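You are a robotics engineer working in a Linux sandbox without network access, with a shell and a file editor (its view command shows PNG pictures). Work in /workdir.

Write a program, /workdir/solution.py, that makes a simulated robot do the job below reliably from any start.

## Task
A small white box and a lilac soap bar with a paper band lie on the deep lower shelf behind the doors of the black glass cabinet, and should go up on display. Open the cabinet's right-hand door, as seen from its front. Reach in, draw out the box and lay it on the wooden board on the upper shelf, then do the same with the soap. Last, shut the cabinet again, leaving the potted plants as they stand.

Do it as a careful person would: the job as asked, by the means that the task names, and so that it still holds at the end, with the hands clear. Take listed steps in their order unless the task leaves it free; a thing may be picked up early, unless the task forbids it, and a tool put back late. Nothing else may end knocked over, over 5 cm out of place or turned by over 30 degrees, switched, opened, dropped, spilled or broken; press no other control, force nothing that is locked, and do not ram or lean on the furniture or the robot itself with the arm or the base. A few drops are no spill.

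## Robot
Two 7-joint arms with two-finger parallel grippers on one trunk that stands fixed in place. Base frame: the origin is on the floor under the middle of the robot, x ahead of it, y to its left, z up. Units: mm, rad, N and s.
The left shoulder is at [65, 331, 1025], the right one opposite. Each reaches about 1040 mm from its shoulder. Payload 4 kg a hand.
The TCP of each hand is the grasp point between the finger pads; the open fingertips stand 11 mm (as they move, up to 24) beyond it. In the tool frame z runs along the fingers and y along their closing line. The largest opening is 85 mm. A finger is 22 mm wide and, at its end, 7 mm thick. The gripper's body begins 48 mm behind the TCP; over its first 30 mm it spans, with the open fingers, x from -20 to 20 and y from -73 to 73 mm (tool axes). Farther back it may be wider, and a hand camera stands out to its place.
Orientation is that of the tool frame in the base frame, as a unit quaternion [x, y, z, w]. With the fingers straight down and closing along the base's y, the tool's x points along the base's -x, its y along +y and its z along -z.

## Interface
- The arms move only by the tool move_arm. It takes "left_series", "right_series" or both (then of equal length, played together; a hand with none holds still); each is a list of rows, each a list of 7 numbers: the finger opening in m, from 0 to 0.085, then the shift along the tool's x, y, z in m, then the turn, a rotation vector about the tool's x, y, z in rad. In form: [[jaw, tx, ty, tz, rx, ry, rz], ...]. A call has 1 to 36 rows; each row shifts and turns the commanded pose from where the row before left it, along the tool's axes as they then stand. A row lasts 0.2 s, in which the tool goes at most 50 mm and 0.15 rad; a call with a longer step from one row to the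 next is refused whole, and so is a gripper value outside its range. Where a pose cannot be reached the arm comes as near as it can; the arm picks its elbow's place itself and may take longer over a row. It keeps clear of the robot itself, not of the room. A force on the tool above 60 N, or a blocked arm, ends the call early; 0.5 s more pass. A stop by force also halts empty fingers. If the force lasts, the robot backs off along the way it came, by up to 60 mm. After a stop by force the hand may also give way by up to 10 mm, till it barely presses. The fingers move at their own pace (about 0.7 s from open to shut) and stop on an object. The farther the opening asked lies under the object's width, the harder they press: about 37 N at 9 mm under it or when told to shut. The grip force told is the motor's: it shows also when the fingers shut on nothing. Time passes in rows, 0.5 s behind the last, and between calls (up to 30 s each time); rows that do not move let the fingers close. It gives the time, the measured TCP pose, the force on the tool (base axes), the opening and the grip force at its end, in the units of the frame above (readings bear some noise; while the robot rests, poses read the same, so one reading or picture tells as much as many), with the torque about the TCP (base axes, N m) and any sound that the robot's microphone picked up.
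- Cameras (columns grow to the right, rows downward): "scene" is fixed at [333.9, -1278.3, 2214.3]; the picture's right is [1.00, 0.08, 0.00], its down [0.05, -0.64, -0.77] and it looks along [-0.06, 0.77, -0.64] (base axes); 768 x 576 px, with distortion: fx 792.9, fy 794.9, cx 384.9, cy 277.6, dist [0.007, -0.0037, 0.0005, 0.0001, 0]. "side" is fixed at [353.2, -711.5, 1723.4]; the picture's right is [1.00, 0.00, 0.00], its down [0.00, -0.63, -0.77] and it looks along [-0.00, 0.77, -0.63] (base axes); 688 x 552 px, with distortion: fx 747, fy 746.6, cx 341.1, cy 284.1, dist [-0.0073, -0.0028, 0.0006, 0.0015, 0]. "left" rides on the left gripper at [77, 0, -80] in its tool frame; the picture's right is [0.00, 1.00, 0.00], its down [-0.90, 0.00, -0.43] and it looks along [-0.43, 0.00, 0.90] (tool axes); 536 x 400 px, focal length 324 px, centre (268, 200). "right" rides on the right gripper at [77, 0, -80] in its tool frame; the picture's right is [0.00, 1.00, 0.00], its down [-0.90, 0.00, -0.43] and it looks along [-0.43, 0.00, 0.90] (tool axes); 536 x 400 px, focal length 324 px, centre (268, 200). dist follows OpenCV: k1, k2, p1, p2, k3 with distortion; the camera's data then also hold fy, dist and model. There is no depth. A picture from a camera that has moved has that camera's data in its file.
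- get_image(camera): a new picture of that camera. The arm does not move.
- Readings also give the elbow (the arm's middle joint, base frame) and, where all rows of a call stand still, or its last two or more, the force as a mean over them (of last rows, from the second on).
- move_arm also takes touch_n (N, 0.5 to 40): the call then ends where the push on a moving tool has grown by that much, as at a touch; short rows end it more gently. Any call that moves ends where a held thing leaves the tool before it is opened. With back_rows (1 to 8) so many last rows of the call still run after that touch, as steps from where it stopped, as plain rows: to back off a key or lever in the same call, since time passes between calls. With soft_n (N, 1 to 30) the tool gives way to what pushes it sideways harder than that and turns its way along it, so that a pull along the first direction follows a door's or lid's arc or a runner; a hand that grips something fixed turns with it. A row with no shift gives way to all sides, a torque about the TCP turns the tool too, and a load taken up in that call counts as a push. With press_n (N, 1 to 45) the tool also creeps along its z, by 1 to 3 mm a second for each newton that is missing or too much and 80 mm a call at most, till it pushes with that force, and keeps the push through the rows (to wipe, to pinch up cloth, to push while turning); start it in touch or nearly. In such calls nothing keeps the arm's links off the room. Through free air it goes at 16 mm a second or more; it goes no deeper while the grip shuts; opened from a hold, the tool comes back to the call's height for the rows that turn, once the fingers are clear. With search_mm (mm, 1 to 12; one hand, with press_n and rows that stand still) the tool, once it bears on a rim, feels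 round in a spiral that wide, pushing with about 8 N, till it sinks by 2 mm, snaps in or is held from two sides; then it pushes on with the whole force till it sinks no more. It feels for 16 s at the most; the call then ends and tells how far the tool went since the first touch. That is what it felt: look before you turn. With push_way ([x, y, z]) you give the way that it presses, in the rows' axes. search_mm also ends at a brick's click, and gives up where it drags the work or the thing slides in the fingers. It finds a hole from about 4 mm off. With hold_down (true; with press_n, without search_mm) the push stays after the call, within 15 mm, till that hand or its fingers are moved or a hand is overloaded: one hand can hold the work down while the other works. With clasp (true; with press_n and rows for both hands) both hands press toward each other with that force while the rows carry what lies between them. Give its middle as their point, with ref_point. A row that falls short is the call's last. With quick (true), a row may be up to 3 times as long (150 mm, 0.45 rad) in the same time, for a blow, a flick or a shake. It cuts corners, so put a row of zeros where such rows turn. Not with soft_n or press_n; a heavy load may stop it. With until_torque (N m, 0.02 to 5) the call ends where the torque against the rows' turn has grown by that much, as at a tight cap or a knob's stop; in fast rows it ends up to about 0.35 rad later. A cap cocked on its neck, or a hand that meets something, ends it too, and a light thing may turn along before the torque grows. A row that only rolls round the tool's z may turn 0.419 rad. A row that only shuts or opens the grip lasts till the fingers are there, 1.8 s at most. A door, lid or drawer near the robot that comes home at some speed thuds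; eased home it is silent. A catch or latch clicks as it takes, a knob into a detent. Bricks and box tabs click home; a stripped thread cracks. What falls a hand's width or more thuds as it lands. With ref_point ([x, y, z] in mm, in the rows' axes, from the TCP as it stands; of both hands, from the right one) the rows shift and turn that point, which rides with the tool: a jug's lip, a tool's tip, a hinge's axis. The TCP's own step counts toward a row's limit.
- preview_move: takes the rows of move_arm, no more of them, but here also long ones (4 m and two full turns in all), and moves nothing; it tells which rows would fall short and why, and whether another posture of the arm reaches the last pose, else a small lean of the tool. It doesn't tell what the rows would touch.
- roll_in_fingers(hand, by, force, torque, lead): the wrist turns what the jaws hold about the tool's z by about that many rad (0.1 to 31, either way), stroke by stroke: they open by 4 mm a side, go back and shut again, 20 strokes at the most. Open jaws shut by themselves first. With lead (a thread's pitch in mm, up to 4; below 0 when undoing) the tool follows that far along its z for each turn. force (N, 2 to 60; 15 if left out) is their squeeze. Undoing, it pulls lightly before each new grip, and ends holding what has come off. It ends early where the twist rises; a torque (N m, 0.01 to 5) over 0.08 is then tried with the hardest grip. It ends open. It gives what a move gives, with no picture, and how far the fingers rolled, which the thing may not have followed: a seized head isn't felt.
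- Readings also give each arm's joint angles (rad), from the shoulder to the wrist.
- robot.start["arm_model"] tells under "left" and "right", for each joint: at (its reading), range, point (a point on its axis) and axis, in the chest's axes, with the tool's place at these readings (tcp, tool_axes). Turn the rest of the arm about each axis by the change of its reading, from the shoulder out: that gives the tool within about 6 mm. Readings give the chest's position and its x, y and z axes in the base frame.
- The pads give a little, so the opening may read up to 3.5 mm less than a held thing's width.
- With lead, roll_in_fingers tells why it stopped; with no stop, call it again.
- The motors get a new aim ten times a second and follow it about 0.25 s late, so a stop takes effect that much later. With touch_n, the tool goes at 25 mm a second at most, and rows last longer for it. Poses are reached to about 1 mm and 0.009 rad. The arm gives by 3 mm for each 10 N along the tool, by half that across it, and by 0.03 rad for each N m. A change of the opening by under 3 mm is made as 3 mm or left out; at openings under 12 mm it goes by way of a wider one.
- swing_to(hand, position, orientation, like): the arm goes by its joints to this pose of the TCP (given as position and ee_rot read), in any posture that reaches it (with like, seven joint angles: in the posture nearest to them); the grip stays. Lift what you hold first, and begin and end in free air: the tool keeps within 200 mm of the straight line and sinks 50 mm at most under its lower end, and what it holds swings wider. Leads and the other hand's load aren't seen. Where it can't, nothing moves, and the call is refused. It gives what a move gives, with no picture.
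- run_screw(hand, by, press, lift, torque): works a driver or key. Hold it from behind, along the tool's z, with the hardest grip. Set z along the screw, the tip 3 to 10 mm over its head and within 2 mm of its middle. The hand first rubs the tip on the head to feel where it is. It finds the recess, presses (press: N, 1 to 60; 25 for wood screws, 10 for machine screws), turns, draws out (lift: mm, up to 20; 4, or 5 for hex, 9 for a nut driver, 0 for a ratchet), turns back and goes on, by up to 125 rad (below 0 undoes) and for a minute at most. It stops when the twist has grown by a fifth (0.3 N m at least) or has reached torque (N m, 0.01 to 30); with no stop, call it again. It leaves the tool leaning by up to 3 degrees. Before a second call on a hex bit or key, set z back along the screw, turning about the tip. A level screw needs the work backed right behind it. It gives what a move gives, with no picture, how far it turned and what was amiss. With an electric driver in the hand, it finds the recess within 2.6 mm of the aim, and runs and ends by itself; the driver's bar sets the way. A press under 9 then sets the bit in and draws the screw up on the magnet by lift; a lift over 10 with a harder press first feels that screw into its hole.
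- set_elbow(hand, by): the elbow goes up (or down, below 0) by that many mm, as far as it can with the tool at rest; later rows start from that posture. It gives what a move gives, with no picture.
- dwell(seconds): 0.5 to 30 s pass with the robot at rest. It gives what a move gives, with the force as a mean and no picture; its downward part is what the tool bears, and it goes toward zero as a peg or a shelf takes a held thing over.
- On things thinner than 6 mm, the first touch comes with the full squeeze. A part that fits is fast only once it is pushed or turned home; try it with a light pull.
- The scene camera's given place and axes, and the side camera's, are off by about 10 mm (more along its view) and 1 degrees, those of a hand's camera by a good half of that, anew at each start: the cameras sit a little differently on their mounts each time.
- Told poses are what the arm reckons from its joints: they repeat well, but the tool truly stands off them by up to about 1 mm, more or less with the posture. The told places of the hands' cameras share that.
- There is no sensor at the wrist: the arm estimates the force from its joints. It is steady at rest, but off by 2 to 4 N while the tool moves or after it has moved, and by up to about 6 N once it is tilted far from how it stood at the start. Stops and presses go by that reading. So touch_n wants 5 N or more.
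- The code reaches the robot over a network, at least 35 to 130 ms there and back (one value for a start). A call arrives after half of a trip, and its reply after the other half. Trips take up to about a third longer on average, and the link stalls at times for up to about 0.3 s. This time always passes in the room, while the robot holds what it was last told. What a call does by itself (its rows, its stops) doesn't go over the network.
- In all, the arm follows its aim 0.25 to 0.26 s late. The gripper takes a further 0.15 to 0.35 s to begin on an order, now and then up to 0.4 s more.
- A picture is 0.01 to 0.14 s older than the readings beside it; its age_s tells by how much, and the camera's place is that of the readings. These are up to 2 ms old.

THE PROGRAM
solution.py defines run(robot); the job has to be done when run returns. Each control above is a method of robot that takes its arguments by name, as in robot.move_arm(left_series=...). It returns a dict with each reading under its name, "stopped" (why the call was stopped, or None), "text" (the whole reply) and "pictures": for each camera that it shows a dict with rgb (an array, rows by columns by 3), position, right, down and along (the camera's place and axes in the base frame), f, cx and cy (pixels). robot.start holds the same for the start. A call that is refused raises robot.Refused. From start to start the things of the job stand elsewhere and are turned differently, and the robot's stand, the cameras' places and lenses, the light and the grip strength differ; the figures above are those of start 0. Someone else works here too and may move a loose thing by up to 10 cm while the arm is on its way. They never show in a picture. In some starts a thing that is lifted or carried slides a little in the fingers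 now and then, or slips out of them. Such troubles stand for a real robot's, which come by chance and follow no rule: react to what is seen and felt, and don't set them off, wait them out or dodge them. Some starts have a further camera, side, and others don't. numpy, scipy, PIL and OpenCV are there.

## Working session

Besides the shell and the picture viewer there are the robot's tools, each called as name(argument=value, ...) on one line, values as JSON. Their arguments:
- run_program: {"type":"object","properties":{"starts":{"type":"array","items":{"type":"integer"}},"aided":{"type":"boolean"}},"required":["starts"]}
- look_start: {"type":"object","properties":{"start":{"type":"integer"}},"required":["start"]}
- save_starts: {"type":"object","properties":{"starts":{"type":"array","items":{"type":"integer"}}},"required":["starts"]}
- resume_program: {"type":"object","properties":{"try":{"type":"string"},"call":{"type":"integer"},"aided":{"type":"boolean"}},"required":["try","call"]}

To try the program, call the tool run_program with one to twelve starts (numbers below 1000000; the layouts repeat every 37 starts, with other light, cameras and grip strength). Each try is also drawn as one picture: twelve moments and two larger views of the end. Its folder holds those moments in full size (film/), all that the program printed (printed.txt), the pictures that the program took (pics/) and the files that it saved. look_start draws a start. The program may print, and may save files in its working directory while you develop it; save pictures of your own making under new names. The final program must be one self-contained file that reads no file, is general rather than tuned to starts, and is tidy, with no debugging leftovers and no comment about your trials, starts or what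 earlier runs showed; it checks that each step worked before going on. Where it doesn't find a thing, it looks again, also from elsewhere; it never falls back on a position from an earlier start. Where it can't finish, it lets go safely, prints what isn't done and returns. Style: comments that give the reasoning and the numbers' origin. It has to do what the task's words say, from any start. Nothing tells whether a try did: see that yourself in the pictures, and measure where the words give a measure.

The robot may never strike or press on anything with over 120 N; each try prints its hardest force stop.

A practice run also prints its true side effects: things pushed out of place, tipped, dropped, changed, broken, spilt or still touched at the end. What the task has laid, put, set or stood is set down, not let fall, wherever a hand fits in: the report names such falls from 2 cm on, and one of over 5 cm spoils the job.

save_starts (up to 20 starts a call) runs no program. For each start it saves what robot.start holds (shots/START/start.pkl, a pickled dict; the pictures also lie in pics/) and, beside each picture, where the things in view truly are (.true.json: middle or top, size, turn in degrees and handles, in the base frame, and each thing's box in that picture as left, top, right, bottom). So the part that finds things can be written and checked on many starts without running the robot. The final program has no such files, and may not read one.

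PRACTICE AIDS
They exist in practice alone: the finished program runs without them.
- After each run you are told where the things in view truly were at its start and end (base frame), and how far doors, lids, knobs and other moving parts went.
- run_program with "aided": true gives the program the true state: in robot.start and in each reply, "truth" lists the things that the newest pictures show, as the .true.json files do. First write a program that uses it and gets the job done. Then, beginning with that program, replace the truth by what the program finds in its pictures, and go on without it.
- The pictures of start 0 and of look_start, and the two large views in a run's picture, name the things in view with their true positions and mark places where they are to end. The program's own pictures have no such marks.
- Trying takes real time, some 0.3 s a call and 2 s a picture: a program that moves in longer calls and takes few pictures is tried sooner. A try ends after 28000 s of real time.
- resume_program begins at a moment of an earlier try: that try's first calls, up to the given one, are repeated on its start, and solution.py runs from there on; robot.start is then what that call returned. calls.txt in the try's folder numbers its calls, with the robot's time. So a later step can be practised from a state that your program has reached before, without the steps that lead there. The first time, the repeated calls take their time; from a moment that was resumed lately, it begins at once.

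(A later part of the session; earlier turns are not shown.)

```bash
cd /workdir && cat p1*.py p2*.py
```

```text
import numpy as np
from scipy.spatial.transform import Rotation


def unit(v):
    v = np.asarray(v, float)
    return v / np.linalg.norm(v, axis=-1, keepdims=True)


def turn(rotvec):
    return Rotation.from_rotvec(rotvec).as_matrix()


def about_z(angle):
    c, s = np.cos(angle), np.sin(angle)
    return np.array([[c, -s, 0.0], [s, c, 0.0], [0.0, 0.0, 1.0]])


def tool_axes(z, x):
    """Tool frame (columns x, y, z) with the fingers along z and the camera toward x."""
    z = unit(z)
    x = unit(np.asarray(x, float) - z * np.dot(x, z))
    return np.stack([x, np.cross(z, x), z], axis=1)


def aimed(heading, pitch, up=1.0):
    """Tool frames with a level closing line; the camera rides above (up = 1) or below (up = -1) the fingers."""
    heading, pitch, up = np.broadcast_arrays(heading, pitch, up)
    z = np.stack([np.cos(heading) * np.cos(pitch), np.sin(heading) * np.cos(pitch), -np.sin(pitch)], axis=-1)
    y = np.stack([np.sin(heading), -np.cos(heading), 0.0 * heading], axis=-1) * up[..., None]
    return np.stack([np.cross(y, z), y, z], axis=-1)


def level(heading):
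    return np.stack([np.cos(heading), np.sin(heading), 0.0 * heading], axis=-1)


def straight(start, end, step=20.0):
    """Tool poses from one pose (left out) to another, or to several, at most step mm or step / 400 rad apart."""
    rotvec = Rotation.from_matrix(start[1].T @ end[1]).as_rotvec()
    count = int(max(np.linalg.norm(end[0] - start[0], axis=-1).max(), 400 * np.linalg.norm(rotvec, axis=-1).max()) / step) + 1
    share = np.arange(1, count + 1)[:, None] / count
    turns = share * rotvec[..., None, :]
    return start[0] + share * (end[0] - start[0])[..., None, :], start[1] @ turn(turns.reshape(-1, 3)).reshape(turns.shape + (3,))


def wrap(angle, period=2 * np.pi):
    return (angle + period / 2) % period - period / 2


HAND_BALLS = [(0, 0, -128, 42), (0, 0, -100, 41), (0, 18, -72, 28), (0, -18, -72, 28),
              (77, 0, -80, 24), (52, 0, -100, 14), (-45, 0, -95, 26), (-45, 0, -115, 22),
              (55, 22, -162, 22), (55, -22, -162, 22), (72, 28, -162, 18), (72, -28, -162, 18), (72, 0, -162, 18)]
WRIST_BALLS = [(0, 0, -169, 42), (0, 0, -203, 41), (0, 0, -237, 43), (0, 0, -271, 45), (0, 0, -309.5, 54)]


def tip_reach(opening):
    return np.sqrt(57.0 ** 2 - (opening / 2 - 6.5) ** 2) - 33.2


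def finger_points(opening):
    """Points (..., n, 3) on the edges of the last 40 mm of both fingers, in the tool frame."""
    x, side, outer, back = (a.ravel() for a in np.meshgrid([-11, 11], [-1, 1], [0, 1], np.arange(0, 41, 5.0)))
    opening = np.asarray(opening, float)[..., None]
    y = side * (opening / 2 + outer * (7 + 0.3 * np.maximum(back - 6, 0)))
    return np.stack([x + 0 * y, y, tip_reach(opening) - back], axis=-1)


def finger_balls(opening):
    half, reach = opening / 2, tip_reach(opening)
    balls = []
    for side in (-1, 1):
        for x in (-6, 6):
            balls.append((x, side * (half + 3.5), reach - 5, 6))
            balls.append((x, side * (half + 3.5), reach - 16, 7))
        balls.append((0, side * (half + 9), reach - 32, 15))
        balls.append((0, side * (half + 14), reach - 52, 20))
        balls.append((0, side * (half * 0.5 + 32), -66, 22))
    return balls


class Arm:
    def __init__(self, start, hand):
        model = start["arm_model"][hand]
        points, axes = np.array(model["point"], float), unit(model["axis"])
        tcp, tool = np.array(model["tcp"], float), np.array(model["tool_axes"], float).T
        for i in range(7):
            back = turn(-axes[i] * model["at"][i])
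            points[i + 1:] = (points[i + 1:] - points[i]) @ back.T + points[i]
            axes[i + 1:] = axes[i + 1:] @ back.T
            tcp, tool = back @ (tcp - points[i]) + points[i], back @ tool
        chest = np.array(start["chest position"], float)
        self.hand, self.points, self.axes = hand, points + chest, axes
        self.tcp, self.tool = tcp + chest, Rotation.from_matrix(tool).as_matrix()
        self.low, self.high = (np.array(model["range"]) + [0.05, -0.05]).T
        self.easy_low, self.easy_high = self.low + 0.22, self.high - 0.22
        self.skew = np.array([np.cross(np.eye(3), a) for a in axes])
        self.shoulder = np.r_[self.points[0, :2], self.points[1, 2]]
        self.wrist_back = np.linalg.norm(self.tcp - self.points[5])
        p, up = self.points, np.array([0.0, 0.0, 1.0])
        side = np.array([0.0, np.sign(p[2, 1] - p[1, 1]), 0.0])
        balls = [(0, p[0] - up * d, 52) for d in (120, 70, 20)]
        balls += [(1, p[0] + up * d, 50) for d in (30, 80)]
        for link, joint, radius, half in ((2, 1, 50, 24), (3, 3, 50, 26), (5, 5, 40, 16)):
            balls += [(link, p[joint] + side * s * half, radius) for s in (-1, 1)]
        balls += [(2 + (d >= 0), p[2] + up * d + side * abs(d) / 7, 52) for d in (-155, -105, -55, 0, 55, 105, 155)]
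        balls += [(4, p[4] + up * d - side * s, r) for d, s, r in
                  ((-155, 18, 51), (-110, 11, 49), (-70, 5, 46), (-35, 0, 42), (0, 0, 40), (35, 0, 42), (68, 0, 44))]
        balls += [(6, p[5] + up * d, r) for d, r in ((38, 45), (72, 43), (106, 41), (140, 42))]
        self.ball_link = np.array([b[0] for b in balls])
        self.ball_at = np.array([b[1] for b in balls])
        self.ball_radius = np.array([b[2] for b in balls], float)

    def links(self, q):
        """Turn and shift of the links 0..7 against the stretched arm, for joint angles q (n, 7)."""
        q = np.atleast_2d(q)
        rot, shift = np.empty((len(q), 8, 3, 3)), np.empty((len(q), 8, 3))
        rot[:, 0], shift[:, 0] = np.eye(3), 0.0
        sin, cos = np.sin(q)[:, :, None, None], np.cos(q)[:, :, None, None]
        steps = np.eye(3) + sin * self.skew + (1 - cos) * (self.skew @ self.skew)
        for i in range(7):
            rot[:, i + 1] = rot[:, i] @ steps[:, i]
            shift[:, i + 1] = shift[:, i] + (rot[:, i] - rot[:, i + 1]) @ self.points[i]
        return rot, shift

    def pose(self, q):
        rot, shift = self.links(q)
        position, axes = rot[:, 7] @ self.tcp + shift[:, 7], rot[:, 7] @ self.tool
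        return (position, axes) if np.ndim(q) > 1 else (position[0], axes[0])

    def jacobian(self, q):
        rot, shift = self.links(q)
        position, tool = rot[:, 7] @ self.tcp + shift[:, 7], rot[:, 7] @ self.tool
        axes = np.einsum("nkij,kj->nki", rot[:, :7], self.axes)
        points = np.einsum("nkij,kj->nki", rot[:, :7], self.points) + shift[:, :7]
        rows = np.concatenate([np.cross(axes, position[:, None] - points), 300 * axes], axis=2)
        return position, tool, rows.transpose(0, 2, 1)

    def easy(self, q):
        return np.all((q > self.easy_low) & (q < self.easy_high), axis=-1)

    def elbow(self, q):
        rot, shift = self.links(q)
        return rot[:, 3] @ self.points[3] + shift[:, 3]

    def refine(self, q, position, axes, rounds=5):
        q = np.array(np.atleast_2d(q), float)
        for i in range(rounds + 1):
            at, tool, jac = self.jacobian(q)
            miss = np.concatenate([position - at, 150 * np.cross(tool, np.broadcast_to(axes, tool.shape), axis=1).sum(axis=2)], axis=1)
            if i == rounds or np.abs(miss).max() < 0.1:
                break
            step = jac.transpose(0, 2, 1) @ np.linalg.solve(jac @ jac.transpose(0, 2, 1) + 9 * np.eye(6), miss[:, :, None])
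            q += np.clip(step[:, :, 0], -0.3, 0.3)
        good = (np.linalg.norm(miss, axis=1) < 0.5) & (np.einsum("nij,nij->n", tool, np.broadcast_to(axes, tool.shape)) > 2.9)
        return q, good & np.all((q >= self.low) & (q <= self.high), axis=1)

    def track(self, q, positions, axes):
        """Postures (n, steps, 7) that arms starting at q (n, 7) take along tool poses, and whether they follow."""
        path, follows = [], []
        for k in range(positions.shape[-2]):
            q, good = self.refine(q, positions[..., k, :], axes[..., k, :, :], 3)
            path.append(q)
            follows.append(good)
        return np.stack(path, axis=1), np.stack(follows, axis=1)

    def postures(self, position, axes, count=36):
        """All postures (n, 7) for a tool pose: the elbow goes round the shoulder-wrist line in count steps."""
        upper, fore = self.points[3, 2] - self.points[1, 2], self.points[5, 2] - self.points[3, 2]
        line = position - axes[:, 2] * self.wrist_back - self.shoulder
        span = np.linalg.norm(line)
        bend = (span ** 2 - upper ** 2 - fore ** 2) / (2 * upper * fore)
        if not np.cos(self.high[3]) < bend < np.cos(0.2):
            return np.empty((0, 7))
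        bend, line = np.arccos(bend), line / span
        lean = np.arctan2(fore * np.sin(bend), upper + fore * np.cos(bend))
        ring = tool_axes(line, [0.01, 0.0, 1.0])
        swivel = np.arange(count)[:, None] * 2 * np.pi / count
        out = np.cos(swivel) * ring[:, 0] + np.sin(swivel) * ring[:, 1]
        z = np.cos(lean) * line + np.sin(lean) * out
        x = np.sin(lean) * line - np.cos(lean) * out
        upper_rot = np.stack([x, np.cross(z, x), z], axis=2)
        wrist_rot = (upper_rot @ turn([0, bend, 0])).transpose(0, 2, 1) @ axes @ self.tool.T

        def euler(m, flip):
            return np.stack([np.arctan2(flip * m[:, 1, 2], flip * m[:, 0, 2]), flip * np.arccos(np.clip(m[:, 2, 2], -1, 1)),
                             np.arctan2(flip * m[:, 2, 1], -flip * m[:, 2, 0])], axis=1)

        q = np.concatenate([np.c_[euler(upper_rot, a), np.full(count, bend), euler(wrist_rot, b)]
                            for a in (1, -1) for b in (1, -1)]) * np.sign(self.axes.sum(axis=1))
        q = q[np.all((q > self.low - 0.05) & (q < self.high + 0.05), axis=1)]
        if not len(q):
            return q
        q, good = self.refine(q, position, axes)
        return q[good]

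    def balls(self, q, hand_balls):
        rot, shift = self.links(q)
        arm = np.einsum("nkij,kj->nki", rot[:, self.ball_link], self.ball_at) + shift[:, self.ball_link]
        local = hand_balls[:, :3] @ self.tool.T + self.tcp
        hand = local @ rot[:, 7].transpose(0, 2, 1) + shift[:, 7, None]
        return np.concatenate([arm, hand], axis=1), np.r_[self.ball_radius, hand_balls[:, 3]]
from p1_kin import *

LOWER, UPPER, BOARD_TOP = 743.0, 1049.0, 1063.0
HANDLE = np.array([-30.0, 324.0, 1058.0])

CABINET = np.array([
    [(3, -28, 710), (420, 700, 743)],
    [(3, -28, 0), (420, 700, 230)],
    [(3, -28, 0), (38, 2, 743)],
    [(3, 670, 0), (38, 700, 743)],
    [(3, -28, 743), (420, 0, 1423)],
    [(400, -28, 743), (420, 700, 1423)],
    [(-2, -30, 1351), (425, 702, 1423)],
    [(44, 0, 1041), (400, 672, 1049)],
    [(52, 60, 1031), (84, 672, 1049)],
    [(-4, 336, 743), (15, 700, 1351)],
    [(0, 420, 470), (10, 645, 715)],
    [(3, 672, 743), (420, 700, 1423)],
    [(80, 303, 743), (240, 700, 855)],
    [(240, 390, 743), (400, 700, 870)],
    [(140, 290, 1049), (400, 700, 1170)],
    [(60, 400, 1049), (140, 700, 1170)],
], float)
FAR_HANDLE = np.array([[(-36, 342, 995), (0, 354, 1121)]], float)
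ROOM = np.array([
    [(-2000, 900, 0), (500, 1200, 2500)],
    [(10, 785, 0), (500, 1200, 2500)],
    [(-2000, 500, 0), (-790, 1000, 1100)],
    [(-260, -520, 0), (130, -140, 830)],
    [(-620, 700, 1560), (-360, 1000, 2500)],
    [(-2000, -900, 0), (-980, 500, 2500)],
], float)
MONSTERA = np.array([
    [(-400, 100, 1690), (400, 700, 2200)],
    [(-170, 210, 1490), (60, 390, 1690)],
    [(0, 100, 1423), (400, 560, 1690)],
], float)
DOOR = np.array([[(-4, 0, 743), (15, 336, 1351)]], float)
NEAR_HANDLE = np.array([[(-36, 318, 995), (0, 330, 1121)]], float)
TRUNK = np.array([
    [(-92, -452, 685), (172, 452, 741)],
    [(-100, -100, 0), (100, 100, 700)],
    [(-85, -35, 740), (-15, 35, 1500)],
    [(-100, -110, 1460), (75, 110, 1640)],
], float)


class Frame:
    def __init__(self, x, y, yaw):
        self.origin, self.yaw, self.rot = np.array([x, y, 0.0]), yaw, about_z(yaw)

    def to_base(self, points):
        return np.asarray(points, float) @ self.rot.T + self.origin

    def from_base(self, points):
        return (np.asarray(points, float) - self.origin) @ self.rot

    def turned(self, angle, at=(0.0, 0.0, 0.0)):
        return Frame(*self.to_base(at)[:2], self.yaw + angle)


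def box_distance(points, boxes):
    points, boxes = points.astype(np.float32), boxes.astype(np.float32)
    middle, half = boxes.mean(axis=1), (boxes[:, 1] - boxes[:, 0]) / 2
    outside, inside = 0.0, -np.inf
    for k in range(3):
        gap = np.abs(points[..., k] - middle[:, k].reshape((-1,) + (1,) * (points.ndim - 1))) - half[:, k].reshape((-1,) + (1,) * (points.ndim - 1))
        outside, inside = outside + np.maximum(gap, 0) ** 2, np.maximum(inside, gap)
    return (np.sqrt(outside) + np.minimum(inside, 0)).min(axis=0)


def block_distance(points, centre, yaw, size):
    """Distance of points (..., n, 3) from level blocks (...), below zero inside."""
    x, y, z = np.moveaxis(points - centre[..., None, :], -1, 0)
    cos, sin = np.cos(yaw)[..., None], np.sin(yaw)[..., None]
    gaps = np.abs([cos * x + sin * y, cos * y - sin * x, z]) - size.reshape((3,) + (1,) * x.ndim) / 2
    return (np.linalg.norm(np.maximum(gaps, 0), axis=0) + np.minimum(gaps.max(axis=0), 0)).min(axis=-1)


def outline(centre, yaw, size):
    """Points (..., 16, 3) round level blocks, at half height."""
    ring = np.array([(x, y) for x in np.linspace(-1, 1, 5) for y in np.linspace(-1, 1, 5) if max(abs(x), abs(y)) == 1]) * size[:2] / 2
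    return centre[..., None, :] + ring[:, :1] * level(yaw)[..., None, :] + ring[:, 1:] * level(yaw + np.pi / 2)[..., None, :]


def ball_distance(a, radius_a, b, radius_b):
    squared = (a * a).sum(-1)[..., :, None] + (b * b).sum(-1)[..., None, :] - 2 * a @ np.swapaxes(b, -1, -2)
    return (np.sqrt(np.maximum(squared, 0)) - radius_a[:, None] - radius_b).min(axis=(-1, -2))


class Space:
    """The room that one arm has, with everything else standing still."""

    def __init__(self, arm, solids, other_balls, opening=85.0, load=(), touchable=()):
        self.arm, self.solids, self.other, self.touchable = arm, solids, other_balls, touchable
        self.hand = np.array(HAND_BALLS + finger_balls(opening) + list(load), float)
        self.body_count = len(arm.ball_link) + len(HAND_BALLS)
        links = np.r_[arm.ball_link, np.full(len(self.hand), 7)]
        self.moving, self.far, self.near = links >= 2, links >= 5, links <= 2
        self.near[np.flatnonzero(links == 3)[2:4]] = True
        self.hand_only, self.fore = links == 7, np.flatnonzero(links == 4)[:4]

    def bar_way(self, q, ahead):
        """Something unknown has stopped the arm at q on its way to ahead: fence off all that lies just before it."""
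        (at, next_at), radius = self.arm.balls(np.array([q, ahead]), self.hand)
        fence = at + unit(next_at - at + 1e-9) * (radius[:, None] + 4)
        outside = np.all(np.linalg.norm(fence[:, None] - at, axis=2) > radius, axis=1)
        fence = fence[outside & (np.linalg.norm(next_at - at, axis=1) > 2)]
        self.other = np.vstack([self.other[0], fence]), np.r_[self.other[1], np.zeros(len(fence))]

    def clearance(self, q):
        q = np.atleast_2d(q)
        if q.ndim > 2 or not len(q):
            return self.clearance(q.reshape(-1, 7)).reshape(q.shape[:-1]) if q.size else np.empty(q.shape[:-1])
        if len(q) > 400:
            return np.concatenate([self.clearance(q[i:i + 400]) for i in range(0, len(q), 400)])
        at, radius = self.arm.balls(q, self.hand)
        moving, size = at[:, self.moving], radius[self.moving]
        room = (box_distance(moving, TRUNK) - size).min(axis=1)
        for frame, boxes in self.solids:
            room = np.minimum(room, (box_distance(frame.from_base(moving), boxes) - size).min(axis=1))
        for frame, boxes in self.touchable:
            body = slice(5, self.body_count)
            room = np.minimum(room, (box_distance(frame.from_base(at[:, body]), boxes) - radius[body]).min(axis=1))
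        room = np.minimum(room, ball_distance(moving, size, *self.other))
        return np.minimum(room, ball_distance(at[:, self.far], radius[self.far], at[:, self.near], radius[self.near]))
```

```bash
cd /workdir && cat p3*.py p4*.py
```

```text
from p2_world import *

# How far (mm) the arm's outer parts go, roughly, for one rad of each joint.
LEVER = np.array([600.0, 700.0, 450.0, 550.0, 300.0, 330.0, 200.0])
ELBOW_CALL = 700.0


def sweep(a, b):
    return np.linalg.norm((b - a) * LEVER, axis=-1)


def sweeps(a, b):
    a, b = a * LEVER, b * LEVER
    return np.sqrt(np.maximum((a * a).sum(1)[:, None] + (b * b).sum(1) - 2 * a @ b.T, 0))


def room_asked(q, ends, ends_room, margin):
    """A path keeps its margin, but for a funnel round an end that has less."""
    way = sweeps(q, ends)
    return np.minimum(margin, np.maximum(ends_room - 3.0 + 0.06 * way, np.minimum(ends_room - 3.0 + 0.15 * way, 3.0)).min(axis=1))


class Tree:
    def __init__(self, roots, costs):
        self.q, self.cost = np.array(roots), np.array(costs, float)
        self.parent, self.by_elbow = np.full(len(roots), -1), np.zeros(len(roots), bool)

    def add(self, node, line, by_elbow):
        count = len(self.q)
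        length = np.cumsum(sweep(np.vstack([self.q[node], line[:-1]]), line))
        self.cost = np.r_[self.cost, self.cost[node] + length + ELBOW_CALL * (by_elbow and not self.by_elbow[node])]
        self.q, self.by_elbow = np.vstack([self.q, line]), np.r_[self.by_elbow, np.full(len(line), by_elbow)]
        self.parent = np.r_[self.parent, node, count + np.arange(len(line) - 1)]
        return len(self.q) - 1

    def branch(self, node):
        nodes = [node]
        while self.parent[nodes[-1]] >= 0:
            nodes.append(self.parent[nodes[-1]])
        return nodes


class Search:
    def __init__(self, space, start, goals, margin, rng, costs=None, loose=False):
        self.space, self.arm, self.margin, self.rng = space, space.arm, margin, rng
        self.trees = Tree([start], [0.0]), Tree(goals, np.zeros(len(goals)) if costs is None else costs)
        self.ends = np.vstack([start, goals])
        self.ends_room = space.clearance(self.ends)
        self.low, self.high = (self.arm.low, self.arm.high) if loose else (self.arm.easy_low, self.arm.easy_high)
        self.weakest = min(12.0 if loose else 30.0, 0.8 * np.linalg.svd(self.arm.jacobian(start)[2][0])[1][5])

    def grow(self, tree, nodes, aims, by_elbow, steps):
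        nodes, alive = np.array(nodes), np.arange(len(nodes))
        arrived, lines, q = np.zeros(len(nodes), bool), [[] for _ in nodes], tree.q[nodes]
        for _ in range(0, steps, 6):
            if not len(alive):
                break
            block, sound, moving = [q], [], []
            for _ in range(6):
                _, strength, ways = np.linalg.svd(self.arm.jacobian(q)[2])
                gap = aims[alive] - q
                idle = ways[:, 6] * (ways[:, 6] * gap).sum(axis=1, keepdims=True)
                step = idle if by_elbow else gap - idle
                size = sweep(0, step)
                q = q + step * np.minimum(1, 26 / (size[:, None] + 1e-9))
                easy = ((q > self.low) | (step > 0)) & ((q < self.high) | (step < 0))
                block.append(q)
                sound.append(easy.all(axis=1) & (strength[:, 5] > self.weakest))
                moving.append(size > 5)
            block, sound, moving = np.stack(block, axis=1), np.stack(sound, axis=1), np.stack(moving, axis=1)
            if by_elbow:
                moves = np.diff(self.arm.elbow(block.reshape(-1, 7)).reshape(len(alive), 7, 3), axis=1)
                sound &= np.abs(moves[..., 2]) > 0.22 * np.linalg.norm(moves, axis=2)
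            good = np.logical_and.accumulate(sound & moving, axis=1)
            if good.any():
                states = block[:, 1:][good]
                good[good] = self.space.clearance(states) >= room_asked(states, self.ends, self.ends_room, self.margin)
            for k, count in enumerate(np.logical_and.accumulate(good, axis=1).sum(axis=1)):
                lines[alive[k]].extend(block[k, 1:count + 1])
                arrived[alive[k]] = count < 6 and not moving[k, count]
            alive, q = alive[good.all(axis=1)], q[good.all(axis=1)]
        for k, line in enumerate(lines):
            if len(line) > by_elbow:
                nodes[k] = tree.add(nodes[k], np.array(line), by_elbow)
        return nodes, arrived

    def join(self, side, nodes, targets):
        tree, other = self.trees[side], self.trees[1 - side]
        joins = []
        for by_elbow in (False, True, False):
            nodes, arrived = self.grow(tree, nodes, other.q[targets], by_elbow, 150)
            gaps = sweeps(tree.q[nodes], other.q) if len(nodes) else np.empty((0, 1))
            met = gaps.min(axis=1) < 35
            for node, gap in zip(nodes[met], gaps[met]):
                pair = node, int(np.argmin(gap))
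                joins.append((tree.cost[pair[0]] + other.cost[pair[1]],) + (pair[::-1] if side else pair))
            nodes, targets = nodes[arrived & ~met], targets[arrived & ~met]
        return joins

    def run(self, rounds):
        first, goals = self.trees[0].q[0], self.trees[1]
        distance = sweep(goals.q, first) + goals.cost
        near = np.argsort(distance * self.rng.uniform(1, 1.4, len(distance)))[:20]
        joins = self.join(0, np.zeros(len(near), int), near)
        for i in range(rounds):
            if joins and min(joins)[0] < (1.2 + 0.02 * i) * distance.min() + 20 * i + 100:
                break
            side = i % 2
            tree, other = self.trees[side], self.trees[1 - side]
            aims = tree.q[self.rng.integers(len(tree.q), size=24)] + self.rng.normal(size=(24, 7)) * self.rng.uniform(40, 300, (24, 1)) / LEVER
            aims[::4] = self.rng.uniform(self.low, self.high, (6, 7))
            aims = np.clip(aims, self.low, self.high)
            nodes = np.argmin(sweeps(aims, tree.q) + 0.3 * tree.cost, axis=1)
            nodes = np.r_[self.grow(tree, nodes[:18], aims[:18], False, 18)[0], self.grow(tree, nodes[18:], aims[18:], True, 18)[0]]
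            joins += self.join(side, nodes, np.argmin(sweeps(tree.q[nodes], other.q) + self.rng.uniform(0.1, 0.9, (24, 1)) * other.cost, axis=1))
        self.rounds = i
        if not joins:
            return None
        (ahead, behind), (self.cost, a, b) = self.trees, min(joins)
        a, b = ahead.branch(a)[::-1], behind.branch(b)
        return np.vstack([ahead.q[a], behind.q[b]]), np.r_[ahead.by_elbow[a], False, behind.by_elbow[b[:-1]]]
from p3_plan import *


class Stuck(Exception):
    pass


class Dropped(Exception):
    pass


class Body:
    def __init__(self, robot):
        self.robot, self.now, self.rng = robot, robot.start, np.random.default_rng(1)
        self.arms = {hand: Arm(robot.start, hand) for hand in ("left", "right")}
        self.jaw = {hand: float(min(85.0, self.width(hand))) for hand in self.arms}
        self.aim = {hand: self.pose(hand) for hand in self.arms}
        self.held, self.stops = None, 0
        self.log = []  #DEV

    def joints(self, hand):
        return np.array(self.now[hand + "_joint angles"], float)

    def pose(self, hand):
        return np.array(self.now[hand + "_position"], float), Rotation.from_quat(self.now[hand + "_ee_rot"]).as_matrix()

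    def force(self, hand):
        return np.array(self.now[hand + "_ft_force"], float)

    def width(self, hand):
        return self.now[hand + "_width"]

    def squeeze(self, hand):
        return self.now[hand + "_grasp_force"]

    def balls(self, hand, q=None):
        q = self.joints(hand) if q is None else q
        at, radius = self.arms[hand].balls(q, np.array(HAND_BALLS + finger_balls(self.jaw[hand]), float))
        return at.reshape(-1, 3), np.tile(radius, len(at))

    def send(self, hand, positions, axes, loaded=False, **options):
        """One call through tool poses; tells why it was stopped, or None."""
        at, tool = self.aim[hand]
        at, tool = np.vstack([at, positions]), np.concatenate([[tool], axes])
        shifts = np.einsum("nji,nj->ni", tool[:-1], np.diff(at, axis=0)) / 1000
        turns = Rotation.from_matrix(tool[:-1].transpose(0, 2, 1) @ tool[1:]).as_rotvec()
        rows = np.c_[np.full(len(shifts), self.jaw[hand] / 1000), shifts, turns]
        before = self.joints(hand)  #DEV
        self.now = self.robot.move_arm(**{hand + "_series": rows.tolist()}, **options)
        self.log.append((hand, before, positions, axes, self.joints(hand), self.now["stopped"], self.pose(hand)))  #DEV
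        if self.now["stopped"]: print("STOPPED", self.now["stopped"], self.force(hand))  #DEV
        here, turned = self.pose(hand)
        astray = np.linalg.norm(here - at[-1]) > 2.0 or Rotation.from_matrix(turned.T @ tool[-1]).magnitude() > 0.015
        self.aim[hand] = (here, turned) if self.now["stopped"] or astray and not loaded else (at[-1], tool[-1])
        if self.held and hand == self.held.hand and not self.holds(hand, self.held.across):
            raise Dropped
        return self.now["stopped"]

    def holds(self, hand, width):
        return self.squeeze(hand) > 3 and width - 4 < self.width(hand) < width + 8

    def glide(self, hand, positions, axes, step=20.0, **options):
        """Straight lines through tool poses, step mm in a row."""
        poses = [self.aim[hand]] + list(zip(positions, axes))
        at, tool = map(np.concatenate, zip(*(straight(a, b, step) for a, b in zip(poses, poses[1:]))))
        for i in range(0, len(at), 36):
            if self.send(hand, at[i:i + 36], tool[i:i + 36], **options):
                break
        return self.now["stopped"]

    def shift(self, hand, by, step=20.0, **options):
        return self.glide(hand, [self.aim[hand][0] + by], [self.aim[hand][1]], step, **options)

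    def grip(self, hand, opening):
        self.jaw[hand] = float(opening)
        self.now = self.robot.move_arm(**{hand + "_series": [[self.jaw[hand] / 1000] + [0.0] * 6]})
        return self.width(hand)

    def paced(self, space, line):
        """Postures, one for each row, along a line of postures: slow in tight places and round corners."""
        at, tool = space.arm.pose(line)
        steps = np.diff(line, axis=0)
        turns = Rotation.from_matrix(tool[:-1].transpose(0, 2, 1) @ tool[1:]).magnitude()
        ways = unit(steps * LEVER + 1e-9)
        corners = np.arccos(np.clip((ways[1:] * ways[:-1]).sum(axis=1), -1, 1))
        rows = np.max([np.linalg.norm(np.diff(at, axis=0), axis=1) / np.clip(space.clearance(line[1:]) + 8, 20, 42),
                       turns / 0.115, np.abs(steps).max(axis=1) / 0.14], axis=0)
        rows = np.r_[0, np.cumsum(rows + 0.4 * (np.r_[corners, 0] + np.r_[0, corners]))]
        marks = np.linspace(0, rows[-1], int(rows[-1]) + 2)[1:]
        return np.stack([np.interp(marks, rows, line[:, i]) for i in range(7)], axis=1)

    def back_off(self, space, line):
        """After a stop on a line of postures: go back by three rows, and keep later paths off the spot."""
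        arm, here = space.arm, self.joints(space.arm.hand)
        self.stops += 1
        if self.stops > 6:
            raise Stuck("the arms keep being stopped")
        row = int(np.argmin(sweep(line, here)))
        space.bar_way(here, line[min(row + 2, len(line) - 1)])
        self.glide(arm.hand, *arm.pose(line[row::-1][:4]), 30)

    def follow(self, space, path, by_elbow):
        """Go along a planned path; False where the arm has left it."""
        arm, hand = space.arm, space.arm.hand
        for part in np.split(np.arange(1, len(path)), np.flatnonzero(np.diff(by_elbow[1:])) + 1):
            if by_elbow[part[0]]:
                rise = arm.elbow(path[part[-1]])[0, 2] - arm.elbow(self.joints(hand))[0, 2]
                self.now = self.robot.set_elbow(hand=hand, by=float(rise + 2.5 * np.sign(rise)))
                print("   elbow %.0f miss %.0f" % (rise, sweep(self.joints(hand), path[part[-1]])))  #DEV
                if sweep(self.joints(hand), path[part[-1]]) > 60:
                    return False
                continue
            rows = self.paced(space, path[part[0] - 1:part[-1] + 1])
            while len(rows):
                count = 24 if arm.easy(np.vstack([self.joints(hand), rows[:24]])).all() else 5
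                line = np.vstack([self.joints(hand), rows[:count]])
                if self.glide(hand, *arm.pose(line[1:]), 49):
                    self.back_off(space, line)
                    return False
                if sweep(self.joints(hand), rows[:count][-1]) > 60:
                    print("   rows", len(rows[:count]), "miss %.0f" % sweep(self.joints(hand), rows[:count][-1]), (self.joints(hand) - rows[:count][-1]).round(2), self.joints(hand).round(2))  #DEV
                    return False
                rows = rows[count:]
        return True

    def search(self, space, goals, costs, margin):
        free = space.clearance(goals) > -3
        if not free.any():
            return None
        goals, costs = goals[free], None if costs is None else costs[free]
        for share, rounds, loose in ((1.0, 100, False), (0.7, 150, False), (0.7, 300, False), (0.5, 600, True)):
            search = Search(space, self.joints(space.arm.hand), goals, margin * share, self.rng, costs, loose)
            plan = search.run(rounds)
            if plan:
                print("  path", space.arm.hand, "share", share, "rounds", search.rounds, "cost %.0f" % search.cost, "t %.1f" % self.now["t"])  #DEV
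                return plan
            print("  no path", space.arm.hand, "share", share, "goals", len(goals), "ends", search.ends_room[:6].round())  #DEV
        return None

    def travel(self, space, goals, costs=None, margin=30.0):
        """Bring an arm to one of the postures; gives its number, or None where no way is found."""
        for _ in range(8):
            plan = self.search(space, goals, costs, margin)
            if plan is None:
                break
            if self.follow(space, *plan):
                return int(np.argmin(sweep(goals, plan[0][-1])))
        return None

    def able(self, space, q, positions, axes, room):
        """Which postures q (n, 7) can go through the tool poses, off their joint limits and with so much room."""
        if not len(q):
            return np.zeros(0, bool)
        path, follows = space.arm.track(q, positions, axes)
        good = (follows & space.arm.easy(path)).all(axis=1)
        good[good] = (space.clearance(path[good]) >= room).all(axis=1)
        return good

    def entries(self, space, positions, axes, room):
        """Postures at the first of the tool poses from which the arm can go through the rest."""
        q = space.arm.postures(positions[0], axes[0], 48)
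        return q[self.able(space, q, positions, axes, room)]

    def reach(self, space, positions, axes, work=None, room=8.0, margin=22.0, detours=True):
        """Bring the tool to the beginning of one of several strokes (n, poses), the earlier the better.

        Gives its number, or None. A straight line is taken where it will do."""
        arm, hand, work = space.arm, space.arm.hand, work or space
        here = self.joints(hand)
        lines, follows = arm.track(np.tile(here, (len(positions), 1)), *straight(arm.pose(here), (positions[:, 0], axes[:, 0]), 12))
        for k in np.flatnonzero((follows & arm.easy(lines)).all(axis=1) & self.able(work, lines[:, -1], positions, axes, room)):
            line = np.vstack([here, lines[k]])
            rooms = space.clearance(line)
            if np.all(rooms >= room_asked(line, line[[0, -1]], rooms[[0, -1]], 0.7 * margin)):
                if self.follow(space, line, np.zeros(len(line), bool)):
                    return k
                break
        if not detours:
            return None
        goals = [self.entries(work, *stroke, room) for stroke in zip(positions, axes)]
        number = np.repeat(np.arange(len(goals)), [len(q) for q in goals])
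        k = self.travel(space, np.concatenate(goals), 300.0 * number / len(goals), margin)
        return None if k is None else number[k]
```

```bash
cd /workdir && cat p5*.py
```

```text
from collections import namedtuple
import cv2
from p4_body import *


class Edges:
    """Samples on the straight edges of a rigid thing, in its own frame."""

    def __init__(self, *parts):
        self.point, self.along, self.faces, self.radius, self.shade, self.inner = (np.concatenate(a).astype(np.float32) for a in zip(*parts))

    def in_the_open(self, eye, boxes):
        """Those that show from an eye, with none of the boxes in between."""
        rays, _, shows = self.seen_from(eye)
        crossings = (boxes - eye) / (rays[:, None, None] + 1e-6)
        enter, leave = crossings.min(axis=2).max(axis=2), crossings.max(axis=2).min(axis=2)
        through = (np.minimum(leave, 1) - np.maximum(enter, 0)) * np.linalg.norm(rays, axis=1, keepdims=True)
        shows &= through.max(axis=1) < 2
        return Edges([values[shows] for values in vars(self).values()])

    def seen_from(self, eye):
        ray = self.point - eye[..., None, :]
        first, second = (np.einsum("...ni,ni->...n", ray, self.faces[:, k]) < 0 for k in (0, 1))
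        normal = np.cross(self.along, ray)
        outward = np.einsum("...ni,ni->...n", normal, self.faces[:, 0] + self.faces[:, 1] * (1 - 2 * self.inner[:, None]))
        normal *= (np.sign(outward) / (np.sqrt(np.einsum("...i,...i", normal, normal)) + 1e-6))[..., None]
        return ray + normal * self.radius[:, None], normal, np.where(self.inner > 0, second, first != second)


def edge(start, end, faces, gap, radius=0.0, shade=0.0, inner=False):
    start, end = np.array([start, end], float)
    count = int(np.linalg.norm(end - start) / gap) + 1
    points = start + (np.arange(count)[:, None] + 0.5) / count * (end - start)
    return (points,) + tuple(np.repeat([value], count, axis=0) for value in (unit(end - start), faces, radius, shade, inner))


def block(low, high, gap, radius=0.0, shade=0.0, ways=(0, 1, 2)):
    """The edges of a block with rounded corners; they count where they form its outline."""
    corners, parts = np.array([low, high], float) + [[radius], [-radius]], []
    for way in ways:
        a, b = (way + 1) % 3, (way + 2) % 3
        for i, j in ((0, 0), (0, 1), (1, 0), (1, 1)):
            ends = corners.copy()
            ends[:, a], ends[:, b] = corners[i, a], corners[j, b]
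            parts.append(edge(*ends, np.eye(3)[[a, b]] * [[2 * i - 1], [2 * j - 1]], gap, radius, shade))
    return parts


def sample(image, pixels):
    flat = pixels.reshape(-1, pixels.shape[-2], 2).astype(np.float32)
    return cv2.remap(image, flat, None, cv2.INTER_LINEAR, borderMode=cv2.BORDER_REPLICATE).reshape(pixels.shape[:-1] + image.shape[2:])


def ramp(values, zero, one):
    return np.clip((values - zero) / (one - zero), 0, 1)


class View:
    """A picture, prepared for finding edges, with its camera."""

    def __init__(self, picture):
        self.eye, self.axes = np.array(picture["position"], float), np.array([picture[k] for k in ("right", "down", "along")], float).T
        self.axes = Rotation.from_matrix(self.axes).as_matrix()
        self.focal, self.centre = np.array([picture["f"], picture.get("fy", picture["f"])]), np.array([picture["cx"], picture["cy"]]) - 0.5
        self.rgb = rgb = np.ascontiguousarray(picture["rgb"], np.uint8)
        if "dist" in picture:
            rgb = cv2.undistort(rgb, np.vstack([np.c_[np.diag(self.focal), self.centre], [0, 0, 1]]), np.array(picture["dist"], float))
        self.tone = np.log(cv2.GaussianBlur(rgb.astype(np.float32), (0, 0), 0.8) + 16)
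        self.size, self.hidden = np.array(rgb.shape[1::-1]), np.zeros(rgb.shape[:2], np.uint8)
        self.slopes = [cv2.Sobel(self.tone, cv2.CV_32F, 1 - k, k, scale=1 / 8) for k in (0, 1)]
        strongest = np.argmax(np.hypot(*self.slopes), axis=2)[..., None]
        dx, dy = (np.take_along_axis(slope, strongest, axis=2)[..., 0] for slope in self.slopes)
        self.faint = max(0.014, 2.0 * float(np.median(np.hypot(dx, dy))))
        lines = cv2.Canny(*((1000 * d).astype(np.int16) for d in (dx, dy)), 1000 * self.faint, 1800 * self.faint, L2gradient=True) > 0
        way = np.arctan2(dy, dx)
        self.distances = np.array([cv2.distanceTransform((~lines | (np.abs(wrap(way - k * np.pi / 12, np.pi)) > 0.24)).astype(np.uint8), cv2.DIST_L2, 3)
                                   for k in range(12)])
        some = np.minimum(self.distances[:, ::9, ::9], 99).reshape(12, 1, -1)
        self.chance = 0.05 + np.maximum(0, 1 - (some / np.arange(0.5, 60, dtype=np.float32)[:, None]) ** 2).mean(axis=2)
        red, green, blue = np.moveaxis(self.tone, 2, 0)
        warm, purple, glare = red - blue, red + blue - 2 * green, 0.7 * ramp(np.maximum(red, blue), 5.52, 5.58)
        white, tan = ramp(green, 4.5, 4.9) * ramp(warm, 0.3, 0.15) * ramp(purple, 0.16, 0.09), ramp(warm, 0.1, 0.25)
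        self.paint = np.array([white, np.maximum(ramp(purple, 0.04, 0.11) * ramp(warm, 0.3, 0.15), glare), np.maximum(tan, glare), np.maximum(tan, 0.3 * white)])

    def camera(self, origins, yaws, errors=None):
        """The camera, with its errors, as it stands in level frames (n)."""
        eye, axes = (self.eye, self.axes) if errors is None else corrected(self.eye, self.axes, errors)
        back = turn(np.multiply.outer(yaws, [0, 0, -1]))
        return np.einsum("...ij,...j->...i", back, eye - origins), back @ axes

    def painted(self, spots, paints, eye, axes):
        """How well the picture has their paint (0..1) at spots on a thing, and which of them show."""
        _, (column, row), clear = self.pixels((spots - eye[..., None, :]) @ axes)
        return self.paint[paints, row, column], clear

    def pixels(self, rays):
        """Where rays in the camera's axes meet the picture, and whether they do so in the open."""
        pixels = rays[..., :2] / np.maximum(rays[..., 2:], 1.0) * self.focal.astype(rays.dtype) + self.centre.astype(rays.dtype)
        inside = np.clip(pixels, 2, (self.size - 3).astype(rays.dtype))
        column, row = np.moveaxis((inside + 0.5).astype(np.int32), -1, 0)
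        return pixels, (column, row), (inside == pixels).all(axis=-1) & (rays[..., 2] > 20) & (self.hidden[row, column] == 0)

    def hide(self, clouds):
        """Leave out what lies behind convex bodies, each given by points in the base frame."""
        for rays in (np.asarray(clouds) - self.eye) @ self.axes:
            if rays[:, 2].max() > 20:
                rays[:, 2] = np.maximum(rays[:, 2], 10)
                cv2.fillConvexPoly(self.hidden, cv2.convexHull(np.rint(self.pixels(rays)[0]).astype(np.int32)), 1)

    def trace(self, edges, eye, axes):
        rays, normals, shows = edges.seen_from(eye.astype(np.float32))
        rays, normals = rays @ axes.astype(np.float32), normals @ axes[..., :2].astype(np.float32)
        pixels, cells, clear = self.pixels(rays)
        return pixels, cells, normals, rays[..., 2], shows & clear

    def evidence(self, edges, eye, axes, slack):
        """For cameras (n) in a thing's frame: the log odds that its edges are there, slack mm allowed, rather than clutter."""
        _, (column, row), normals, depth, shows = self.trace(edges, eye, axes)
        way = np.rint(np.arctan2(normals[..., 1], normals[..., 0]) * (12 / np.pi)).astype(np.int32) % 12
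        width = 1.3 + slack * float(self.focal[0]) / np.maximum(depth, 20)
        fit = np.maximum(0, 1 - (self.distances[way, row, column] / width) ** 2)
        return (np.log(0.35 + 0.65 * fit / self.chance[way, np.minimum(width, 59).astype(np.int32)]) * shows).sum(axis=-1)

    def offsets(self, pixels, normals, shade, reach):
        """How far along its normal each sample's edge lies in the picture, and the trust in that."""
        steps = np.arange(-int(reach) - 2, int(reach) + 3)
        dx, dy = (sample(slope, pixels[:, None] + steps[:, None] * normals[:, None]) for slope in self.slopes)
        x, y = normals[:, 0, None, None], normals[:, 1, None, None]
        rise, slant = dx * x + dy * y, np.linalg.norm(dy * x - dx * y, axis=2)
        strength = np.linalg.norm(rise, axis=2) / 3 ** 0.5
        before, peak, after = strength[:, :-2], strength[:, 1:-1], strength[:, 2:]
        offset = steps[1:-1] + 0.5 * (after - before) / np.maximum(2 * peak - before - after, 1e-6)
        sound = (strength > slant) & (strength > 0.7 * self.faint) & (shade[:, None] * rise.sum(axis=2) <= 0)
        trust = ((peak >= before) & (peak > after) & sound[:, 1:-1]) * peak / (peak + 2 * self.faint) * np.maximum(0, 1 - (offset / (reach + 0.5)) ** 2) ** 2
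        best = np.arange(len(trust)), trust.argmax(axis=1)
        return np.where(trust[best] > 0, offset[best], 0), trust[best]


def climb(score, guesses, spread, slack, rng, rounds=5, kept=60, brood=12):
    """Keeps the best guesses and scatters new ones round them, ever closer. Gives the last ones, the best first."""
    for k in range(rounds + 1):
        scores = np.concatenate([score(guesses[i:i + 500], slack * 0.65 ** k) for i in range(0, len(guesses), 500)])
        best = guesses[np.argsort(-scores)[:kept]]
        guesses = np.concatenate([best, best.repeat(brood, axis=0) + rng.normal(size=(len(best) * brood, best.shape[1])) * spread * 0.65 ** k])
    return best


def settle(sights, guess, prior, doubt, reaches=(6, 4, 3, 2, 2, 1.5)):
    """Least squares of edges against pictures. sights(values) lists (view, edges, eye, axes) for values (n, count).

    Gives the values, their standard errors, and for each sight the samples that were found and that should show."""
    values, nudges = np.array(guess, float), np.vstack([np.zeros(len(guess)), np.diag(doubt) * 0.02])
    for reach in reaches:
        information, pull, tally = np.eye(len(values)), (prior - values) / doubt, []
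        for view, edges, eye, axes in sights(values + nudges):
            pixels, _, normals, _, shows = view.trace(edges, eye, axes)
            shows = shows[0]
            if not shows.any():
                tally.append((0, 0))
                continue
            pixels, normals = pixels[:, shows], unit(normals[0, shows])
            offset, trust = view.offsets(pixels[0], normals, edges.shade[shows], reach)
            slope = ((pixels[1:] - pixels[0]) * normals).sum(axis=2) / 0.02
            information += (slope * trust) @ slope.T
            pull += slope @ (trust * offset)
            tally.append(((trust > 0.1).sum(), shows.sum()))
        values = values + np.linalg.solve(information, pull) * doubt
    return values, np.sqrt(np.diag(np.linalg.inv(information))) * doubt, np.array(tally)


def corrected(eye, axes, errors):
    """A camera after shifts (mm) and turns (rad) along its own axes, errors (n, 6)."""
    return eye + errors[..., :3] @ axes.T, axes @ turn(errors[..., 3:])


def pad_edges(opening):
    half, tip, parts = opening / 2, tip_reach(opening), []
    x, y, z = np.eye(3)
    for side in (-1, 1):
        face, inner, outer = side * (half + np.array([-0.4, 0.9, 6.1]))
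        parts += [edge((11, inner, tip - 37.3), (11, inner, tip - 3.5), (-side * y, x), 3, shade=1, inner=True),
                  edge((11, outer, tip - 37.3), (11, outer, tip - 3.5), (side * y, x), 3, inner=True),
                  edge((11, inner, tip - 3.5), (11, outer, tip - 3.5), (z, x), 1, inner=True),
                  edge((11, inner, tip - 37.3), (11, outer, tip - 37.3), (-z, x), 1, inner=True),
                  edge((-7, face, tip - 0.2), (7, face, tip - 0.2), (z, -side * y), 3, inner=True),
                  edge((-10.8, face, tip - 29), (-10.8, face, tip - 5), (-x, -side * y), 3, inner=True)]
    return Edges(*parts)


def finger_hulls(opening):
    half, tip = opening / 2, tip_reach(opening)
    sections = [[(11.8, half - 1.2, half + 7, tip + 0.8), (11.8, half - 1.2, half + 7, tip - 39)],
                [(8, half, half + 12, tip - 6), (9, half, half + 17, tip - 40)],
                [(14.5, half + 1, half + 19, tip - 38), (20, 4, 32, -70)],
                [(14.5, half + 10, half + 24, tip - 44), (14.5, 30, 75, -60)]]
    return np.array([[(a * x, side * y, z) for x, *ys, z in pair for y in ys for a in (-1, 1)] for pair in sections for side in (-1, 1)])


BALL = unit(np.array([p for p in np.ndindex(3, 3, 3) if p != (1, 1, 1)]) - 1) * 1.05

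MOUNT_DOUBT = np.array([3.5, 3.5, 7.0, 0.006, 0.006, 0.006])


def fit_mount(view, pads, eye, axes, rng):
    """Where a hand's camera truly sits, from the pads in its picture: the share of their edges found, its eye and its axes."""
    def score(errors, slack):
        return view.evidence(pads, *corrected(eye, axes, errors), slack) - ((errors / MOUNT_DOUBT) ** 2).sum(axis=1)

    guesses = rng.normal(size=(2500, 6)) * MOUNT_DOUBT * [1.6, 1.6, 1.6, 0.5, 0.5, 0.5]
    guess = climb(score, guesses, MOUNT_DOUBT * [0.4, 0.4, 0.5, 0.3, 0.3, 0.3], 2.0, rng, 4, 40)[0]
    errors, _, ((found, shown),) = settle(lambda errors: [(view, pads) + corrected(eye, axes, errors)], guess, np.zeros(6), MOUNT_DOUBT)
    return (found / max(shown, 1),) + corrected(eye, axes, errors)


# low corner, high corner, rounding, shade, the ways that the edges run
LEAF = [((1, 3, 750), (10, 17, 1344), 0, -1, [2]), ((1, 318, 750), (10, 333, 1344), 0, -1, [2]),
        ((1, 17, 749), (10, 318, 751), 0, -1, [1]), ((1, 17, 1328), (10, 318, 1344), 0, -1, [1]),
        ((-0.4, 157, 751), (5.8, 163.2, 1225), 3, -1, [2]), ((-0.4, 172.8, 751), (5.8, 179, 1225), 3, -1, [2]),
        ((-33.7, 320.2, 1012), (-26.3, 327.6, 1104), 3.6, 0, [2]),
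        ((-24, 320.2, 999.5), (0, 327.6, 1007), 3.6, 0, [0]), ((-24, 320.2, 1109), (0, 327.6, 1116.5), 3.6, 0, [0])]
POSTS = [((9, -22.3, 335), (30.4, -1.5, 1354), 0, -1, [2]), ((407, -22.3, 335), (428.4, -1.5, 1354), 0, -1, [2])]
CARCASS = POSTS + [((a, 672 - e, c), (d, 672 - b, f), *rest) for (a, b, c), (d, e, f), *rest in POSTS + LEAF] + [
    ((-4, -29.5, 1354), (433, 701.5, 1419), 0, -1, [0, 1]), ((20, -12.5, 712), (428, 684.5, 743), 0, 0, [0, 1]),
    ((21, -9.5, 302), (412, 681.5, 340), 0, -1, [0, 1]), ((5, 419, 419), (7, 653, 708), 0, 1, [1, 2]),
    ((410, -1.5, 743), (420, 678, 1354), 0, 1, [1]), ((30, 678, 743), (410, 688, 1354), 0, 1, [0])]
OPAQUE = np.array([piece[:2] for piece in CARCASS + LEAF if not piece[2]], float)


def edges_of(pieces, gap):
    return Edges(*[part for low, high, *rest in pieces for part in block(low, high, gap / 3 if low[0] < -20 else gap, *rest)])


def cameras_in(view, places, errors=None):
    """A view's camera, with its errors, in the frames of cabinets whose handles stand at places (n, [x, y, yaw])."""
    eye, axes = view.camera(places * [1, 1, 0], places[:, 2], errors)
    return eye + HANDLE * [1, 1, 0], axes


def find_cabinet(views, rng, place=None):
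    """Fits the shut cabinet to views, near a place or anywhere before the robot.

    Gives the place, and for each view the edge samples that were found and that should show."""
    if place is None:
        edges = edges_of(CARCASS + LEAF, 90)
        grid = np.stack(np.meshgrid(np.arange(250, 851, 30), np.arange(-500, 701, 30), np.arange(-1.2, 1.21, 0.08)), axis=-1).reshape(-1, 3)
        place = climb(lambda places, slack: sum(view.evidence(edges, *cameras_in(view, places), slack + view.doubt[2]) for view in views),
                      grid, [15, 15, 0.04], 24, rng, 3)[0]
    edges = edges_of(CARCASS + LEAF, 25)
    shown = [edges.in_the_open(cameras_in(view, place[None])[0][0], OPAQUE) for view in views]
    place = climb(lambda places, slack: sum(view.evidence(edges, *cameras_in(view, places), slack + view.doubt[2]) / view.doubt[0] for view, edges in zip(views, shown)),
                  place + rng.normal(size=(400, 3)) * [10, 10, 0.02], [5, 5, 0.01], 8, rng, 4, 20, 8)[0]
    errors = []
    for view, edges in zip(views, shown):
        def score(errors, slack):
            return view.evidence(edges, *cameras_in(view, np.tile(place, (len(errors), 1)), errors), slack) - ((errors / view.doubt) ** 2).sum(axis=1)

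        errors.append(climb(score, rng.normal(size=(600, 6)) * view.doubt * 1.3, view.doubt * 0.4, view.doubt[2], rng, 5, 20, 8)[0])

    def sights(values):
        return [(view, shown[k]) + cameras_in(view, values[:, :3], values[:, 3 + 6 * k:9 + 6 * k]) for k, view in enumerate(views)]

    values, _, tally = settle(sights, np.r_[place, np.ravel(errors)], np.r_[place, 0 * np.ravel(errors)],
                                  np.r_[40, 40, 0.1, np.ravel([view.doubt for view in views])], (4, 3, 2, 2))
    return values[:3], tally


WHITE, LILAC, TAN, WOOD = range(4)
Sighting = namedtuple("Sighting", "place odds doubt shown found")


class Looks:
    """A block's outline and the paint on its top, about its middle."""

    def __init__(self, size, rounding, paint, band=0.0):
        half, gap, (x, y, z) = size / 2, size[0] / 14, np.eye(3)
        parts = block(-half, half, gap, rounding)
        for side in (-1, 1) if band else ():
            parts.append(edge((side * band, rounding - half[1], half[2]), (side * band, half[1] - rounding, half[2]), (side * x, z), gap, inner=True))
        self.edges = Edges(*parts)
        self.spots = np.array([(a, b, 1) for a in (-0.8, -0.65, -0.25, 0, 0.25, 0.65, 0.8) for b in (-0.7, 0, 0.7)]) * half
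        self.paints = np.where(np.abs(self.spots[:, 0]) < band, TAN, paint)

    def colour(self, view, eye, axes):
        fit, shows = view.painted(self.spots, self.paints, eye, axes)
        return (np.log(0.15 + 1.5 * fit) * shows).sum(axis=-1) - 30 * ~shows.any(axis=-1)

    def odds(self, view, eye, axes, slack):
        return view.evidence(self.edges, eye, axes, slack) + self.colour(view, eye, axes)

    def find(self, view, camera, places, slack, rng):
        """The best of places (u, v, yaw), settled; camera(places) is the view's camera as the block would see it."""
        places = places[np.argsort(-self.colour(view, *camera(places)))[:4000]]
        place = climb(lambda places, slack: self.odds(view, *camera(places), slack), places, slack * np.array([0.7, 0.7, 0.012]), slack, rng, 6, 50, 10)[0]
        place, doubt, ((found, shown),) = settle(lambda places: [(view, self.edges) + camera(places)], place, place, np.array([6.0, 6.0, 0.15]), (5, 3, 2, 2))
        return Sighting(place, self.odds(view, *camera(place), 0.6), doubt[:2].max(), self.shown(view, *camera(place)), found / max(shown, 1))

    def shown(self, view, eye, axes):
        return view.trace(self.edges, eye, axes)[-1].sum() / self.edges.seen_from(eye)[2].sum()


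HAND_DOUBT, FIXED_DOUBT = np.array([1, 1, 1, 0.004, 0.004, 0.004]), np.array([7, 7, 14, 0.01, 0.01, 0.01])


class Eyes(Body):
    def __init__(self, robot):
        super().__init__(robot)
        self.mounts = {hand: (-1.0,) for hand in self.arms}

    def view(self, camera, picture=None):
        """A camera's picture with the robot itself blanked out."""
        view = View(picture or self.robot.get_image(camera=camera)["pictures"][camera])
        view.doubt = HAND_DOUBT if camera in self.arms else FIXED_DOUBT
        if camera in self.arms:
            (at, axes), opening = self.pose(camera), min(self.width(camera), 85.0)
            if self.mounts[camera][0] < 0.8 and not self.held:
                mount = fit_mount(view, pad_edges(opening), (view.eye - at) @ axes, axes.T @ view.axes, self.rng)
                print("mount", camera, mount[:2])  #DEV
                self.mounts[camera] = max(self.mounts[camera], mount, key=lambda mount: mount[0])
            view.eye, view.axes = at + axes @ self.mounts[camera][1], axes @ self.mounts[camera][2]
            view.hide(finger_hulls(opening) @ axes.T + at)
        for hand in set(self.arms) - {camera}:
            at, radius = self.balls(hand)
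            view.hide(at[:, None] + BALL * (radius[:, None, None] + 8))
        return view
```

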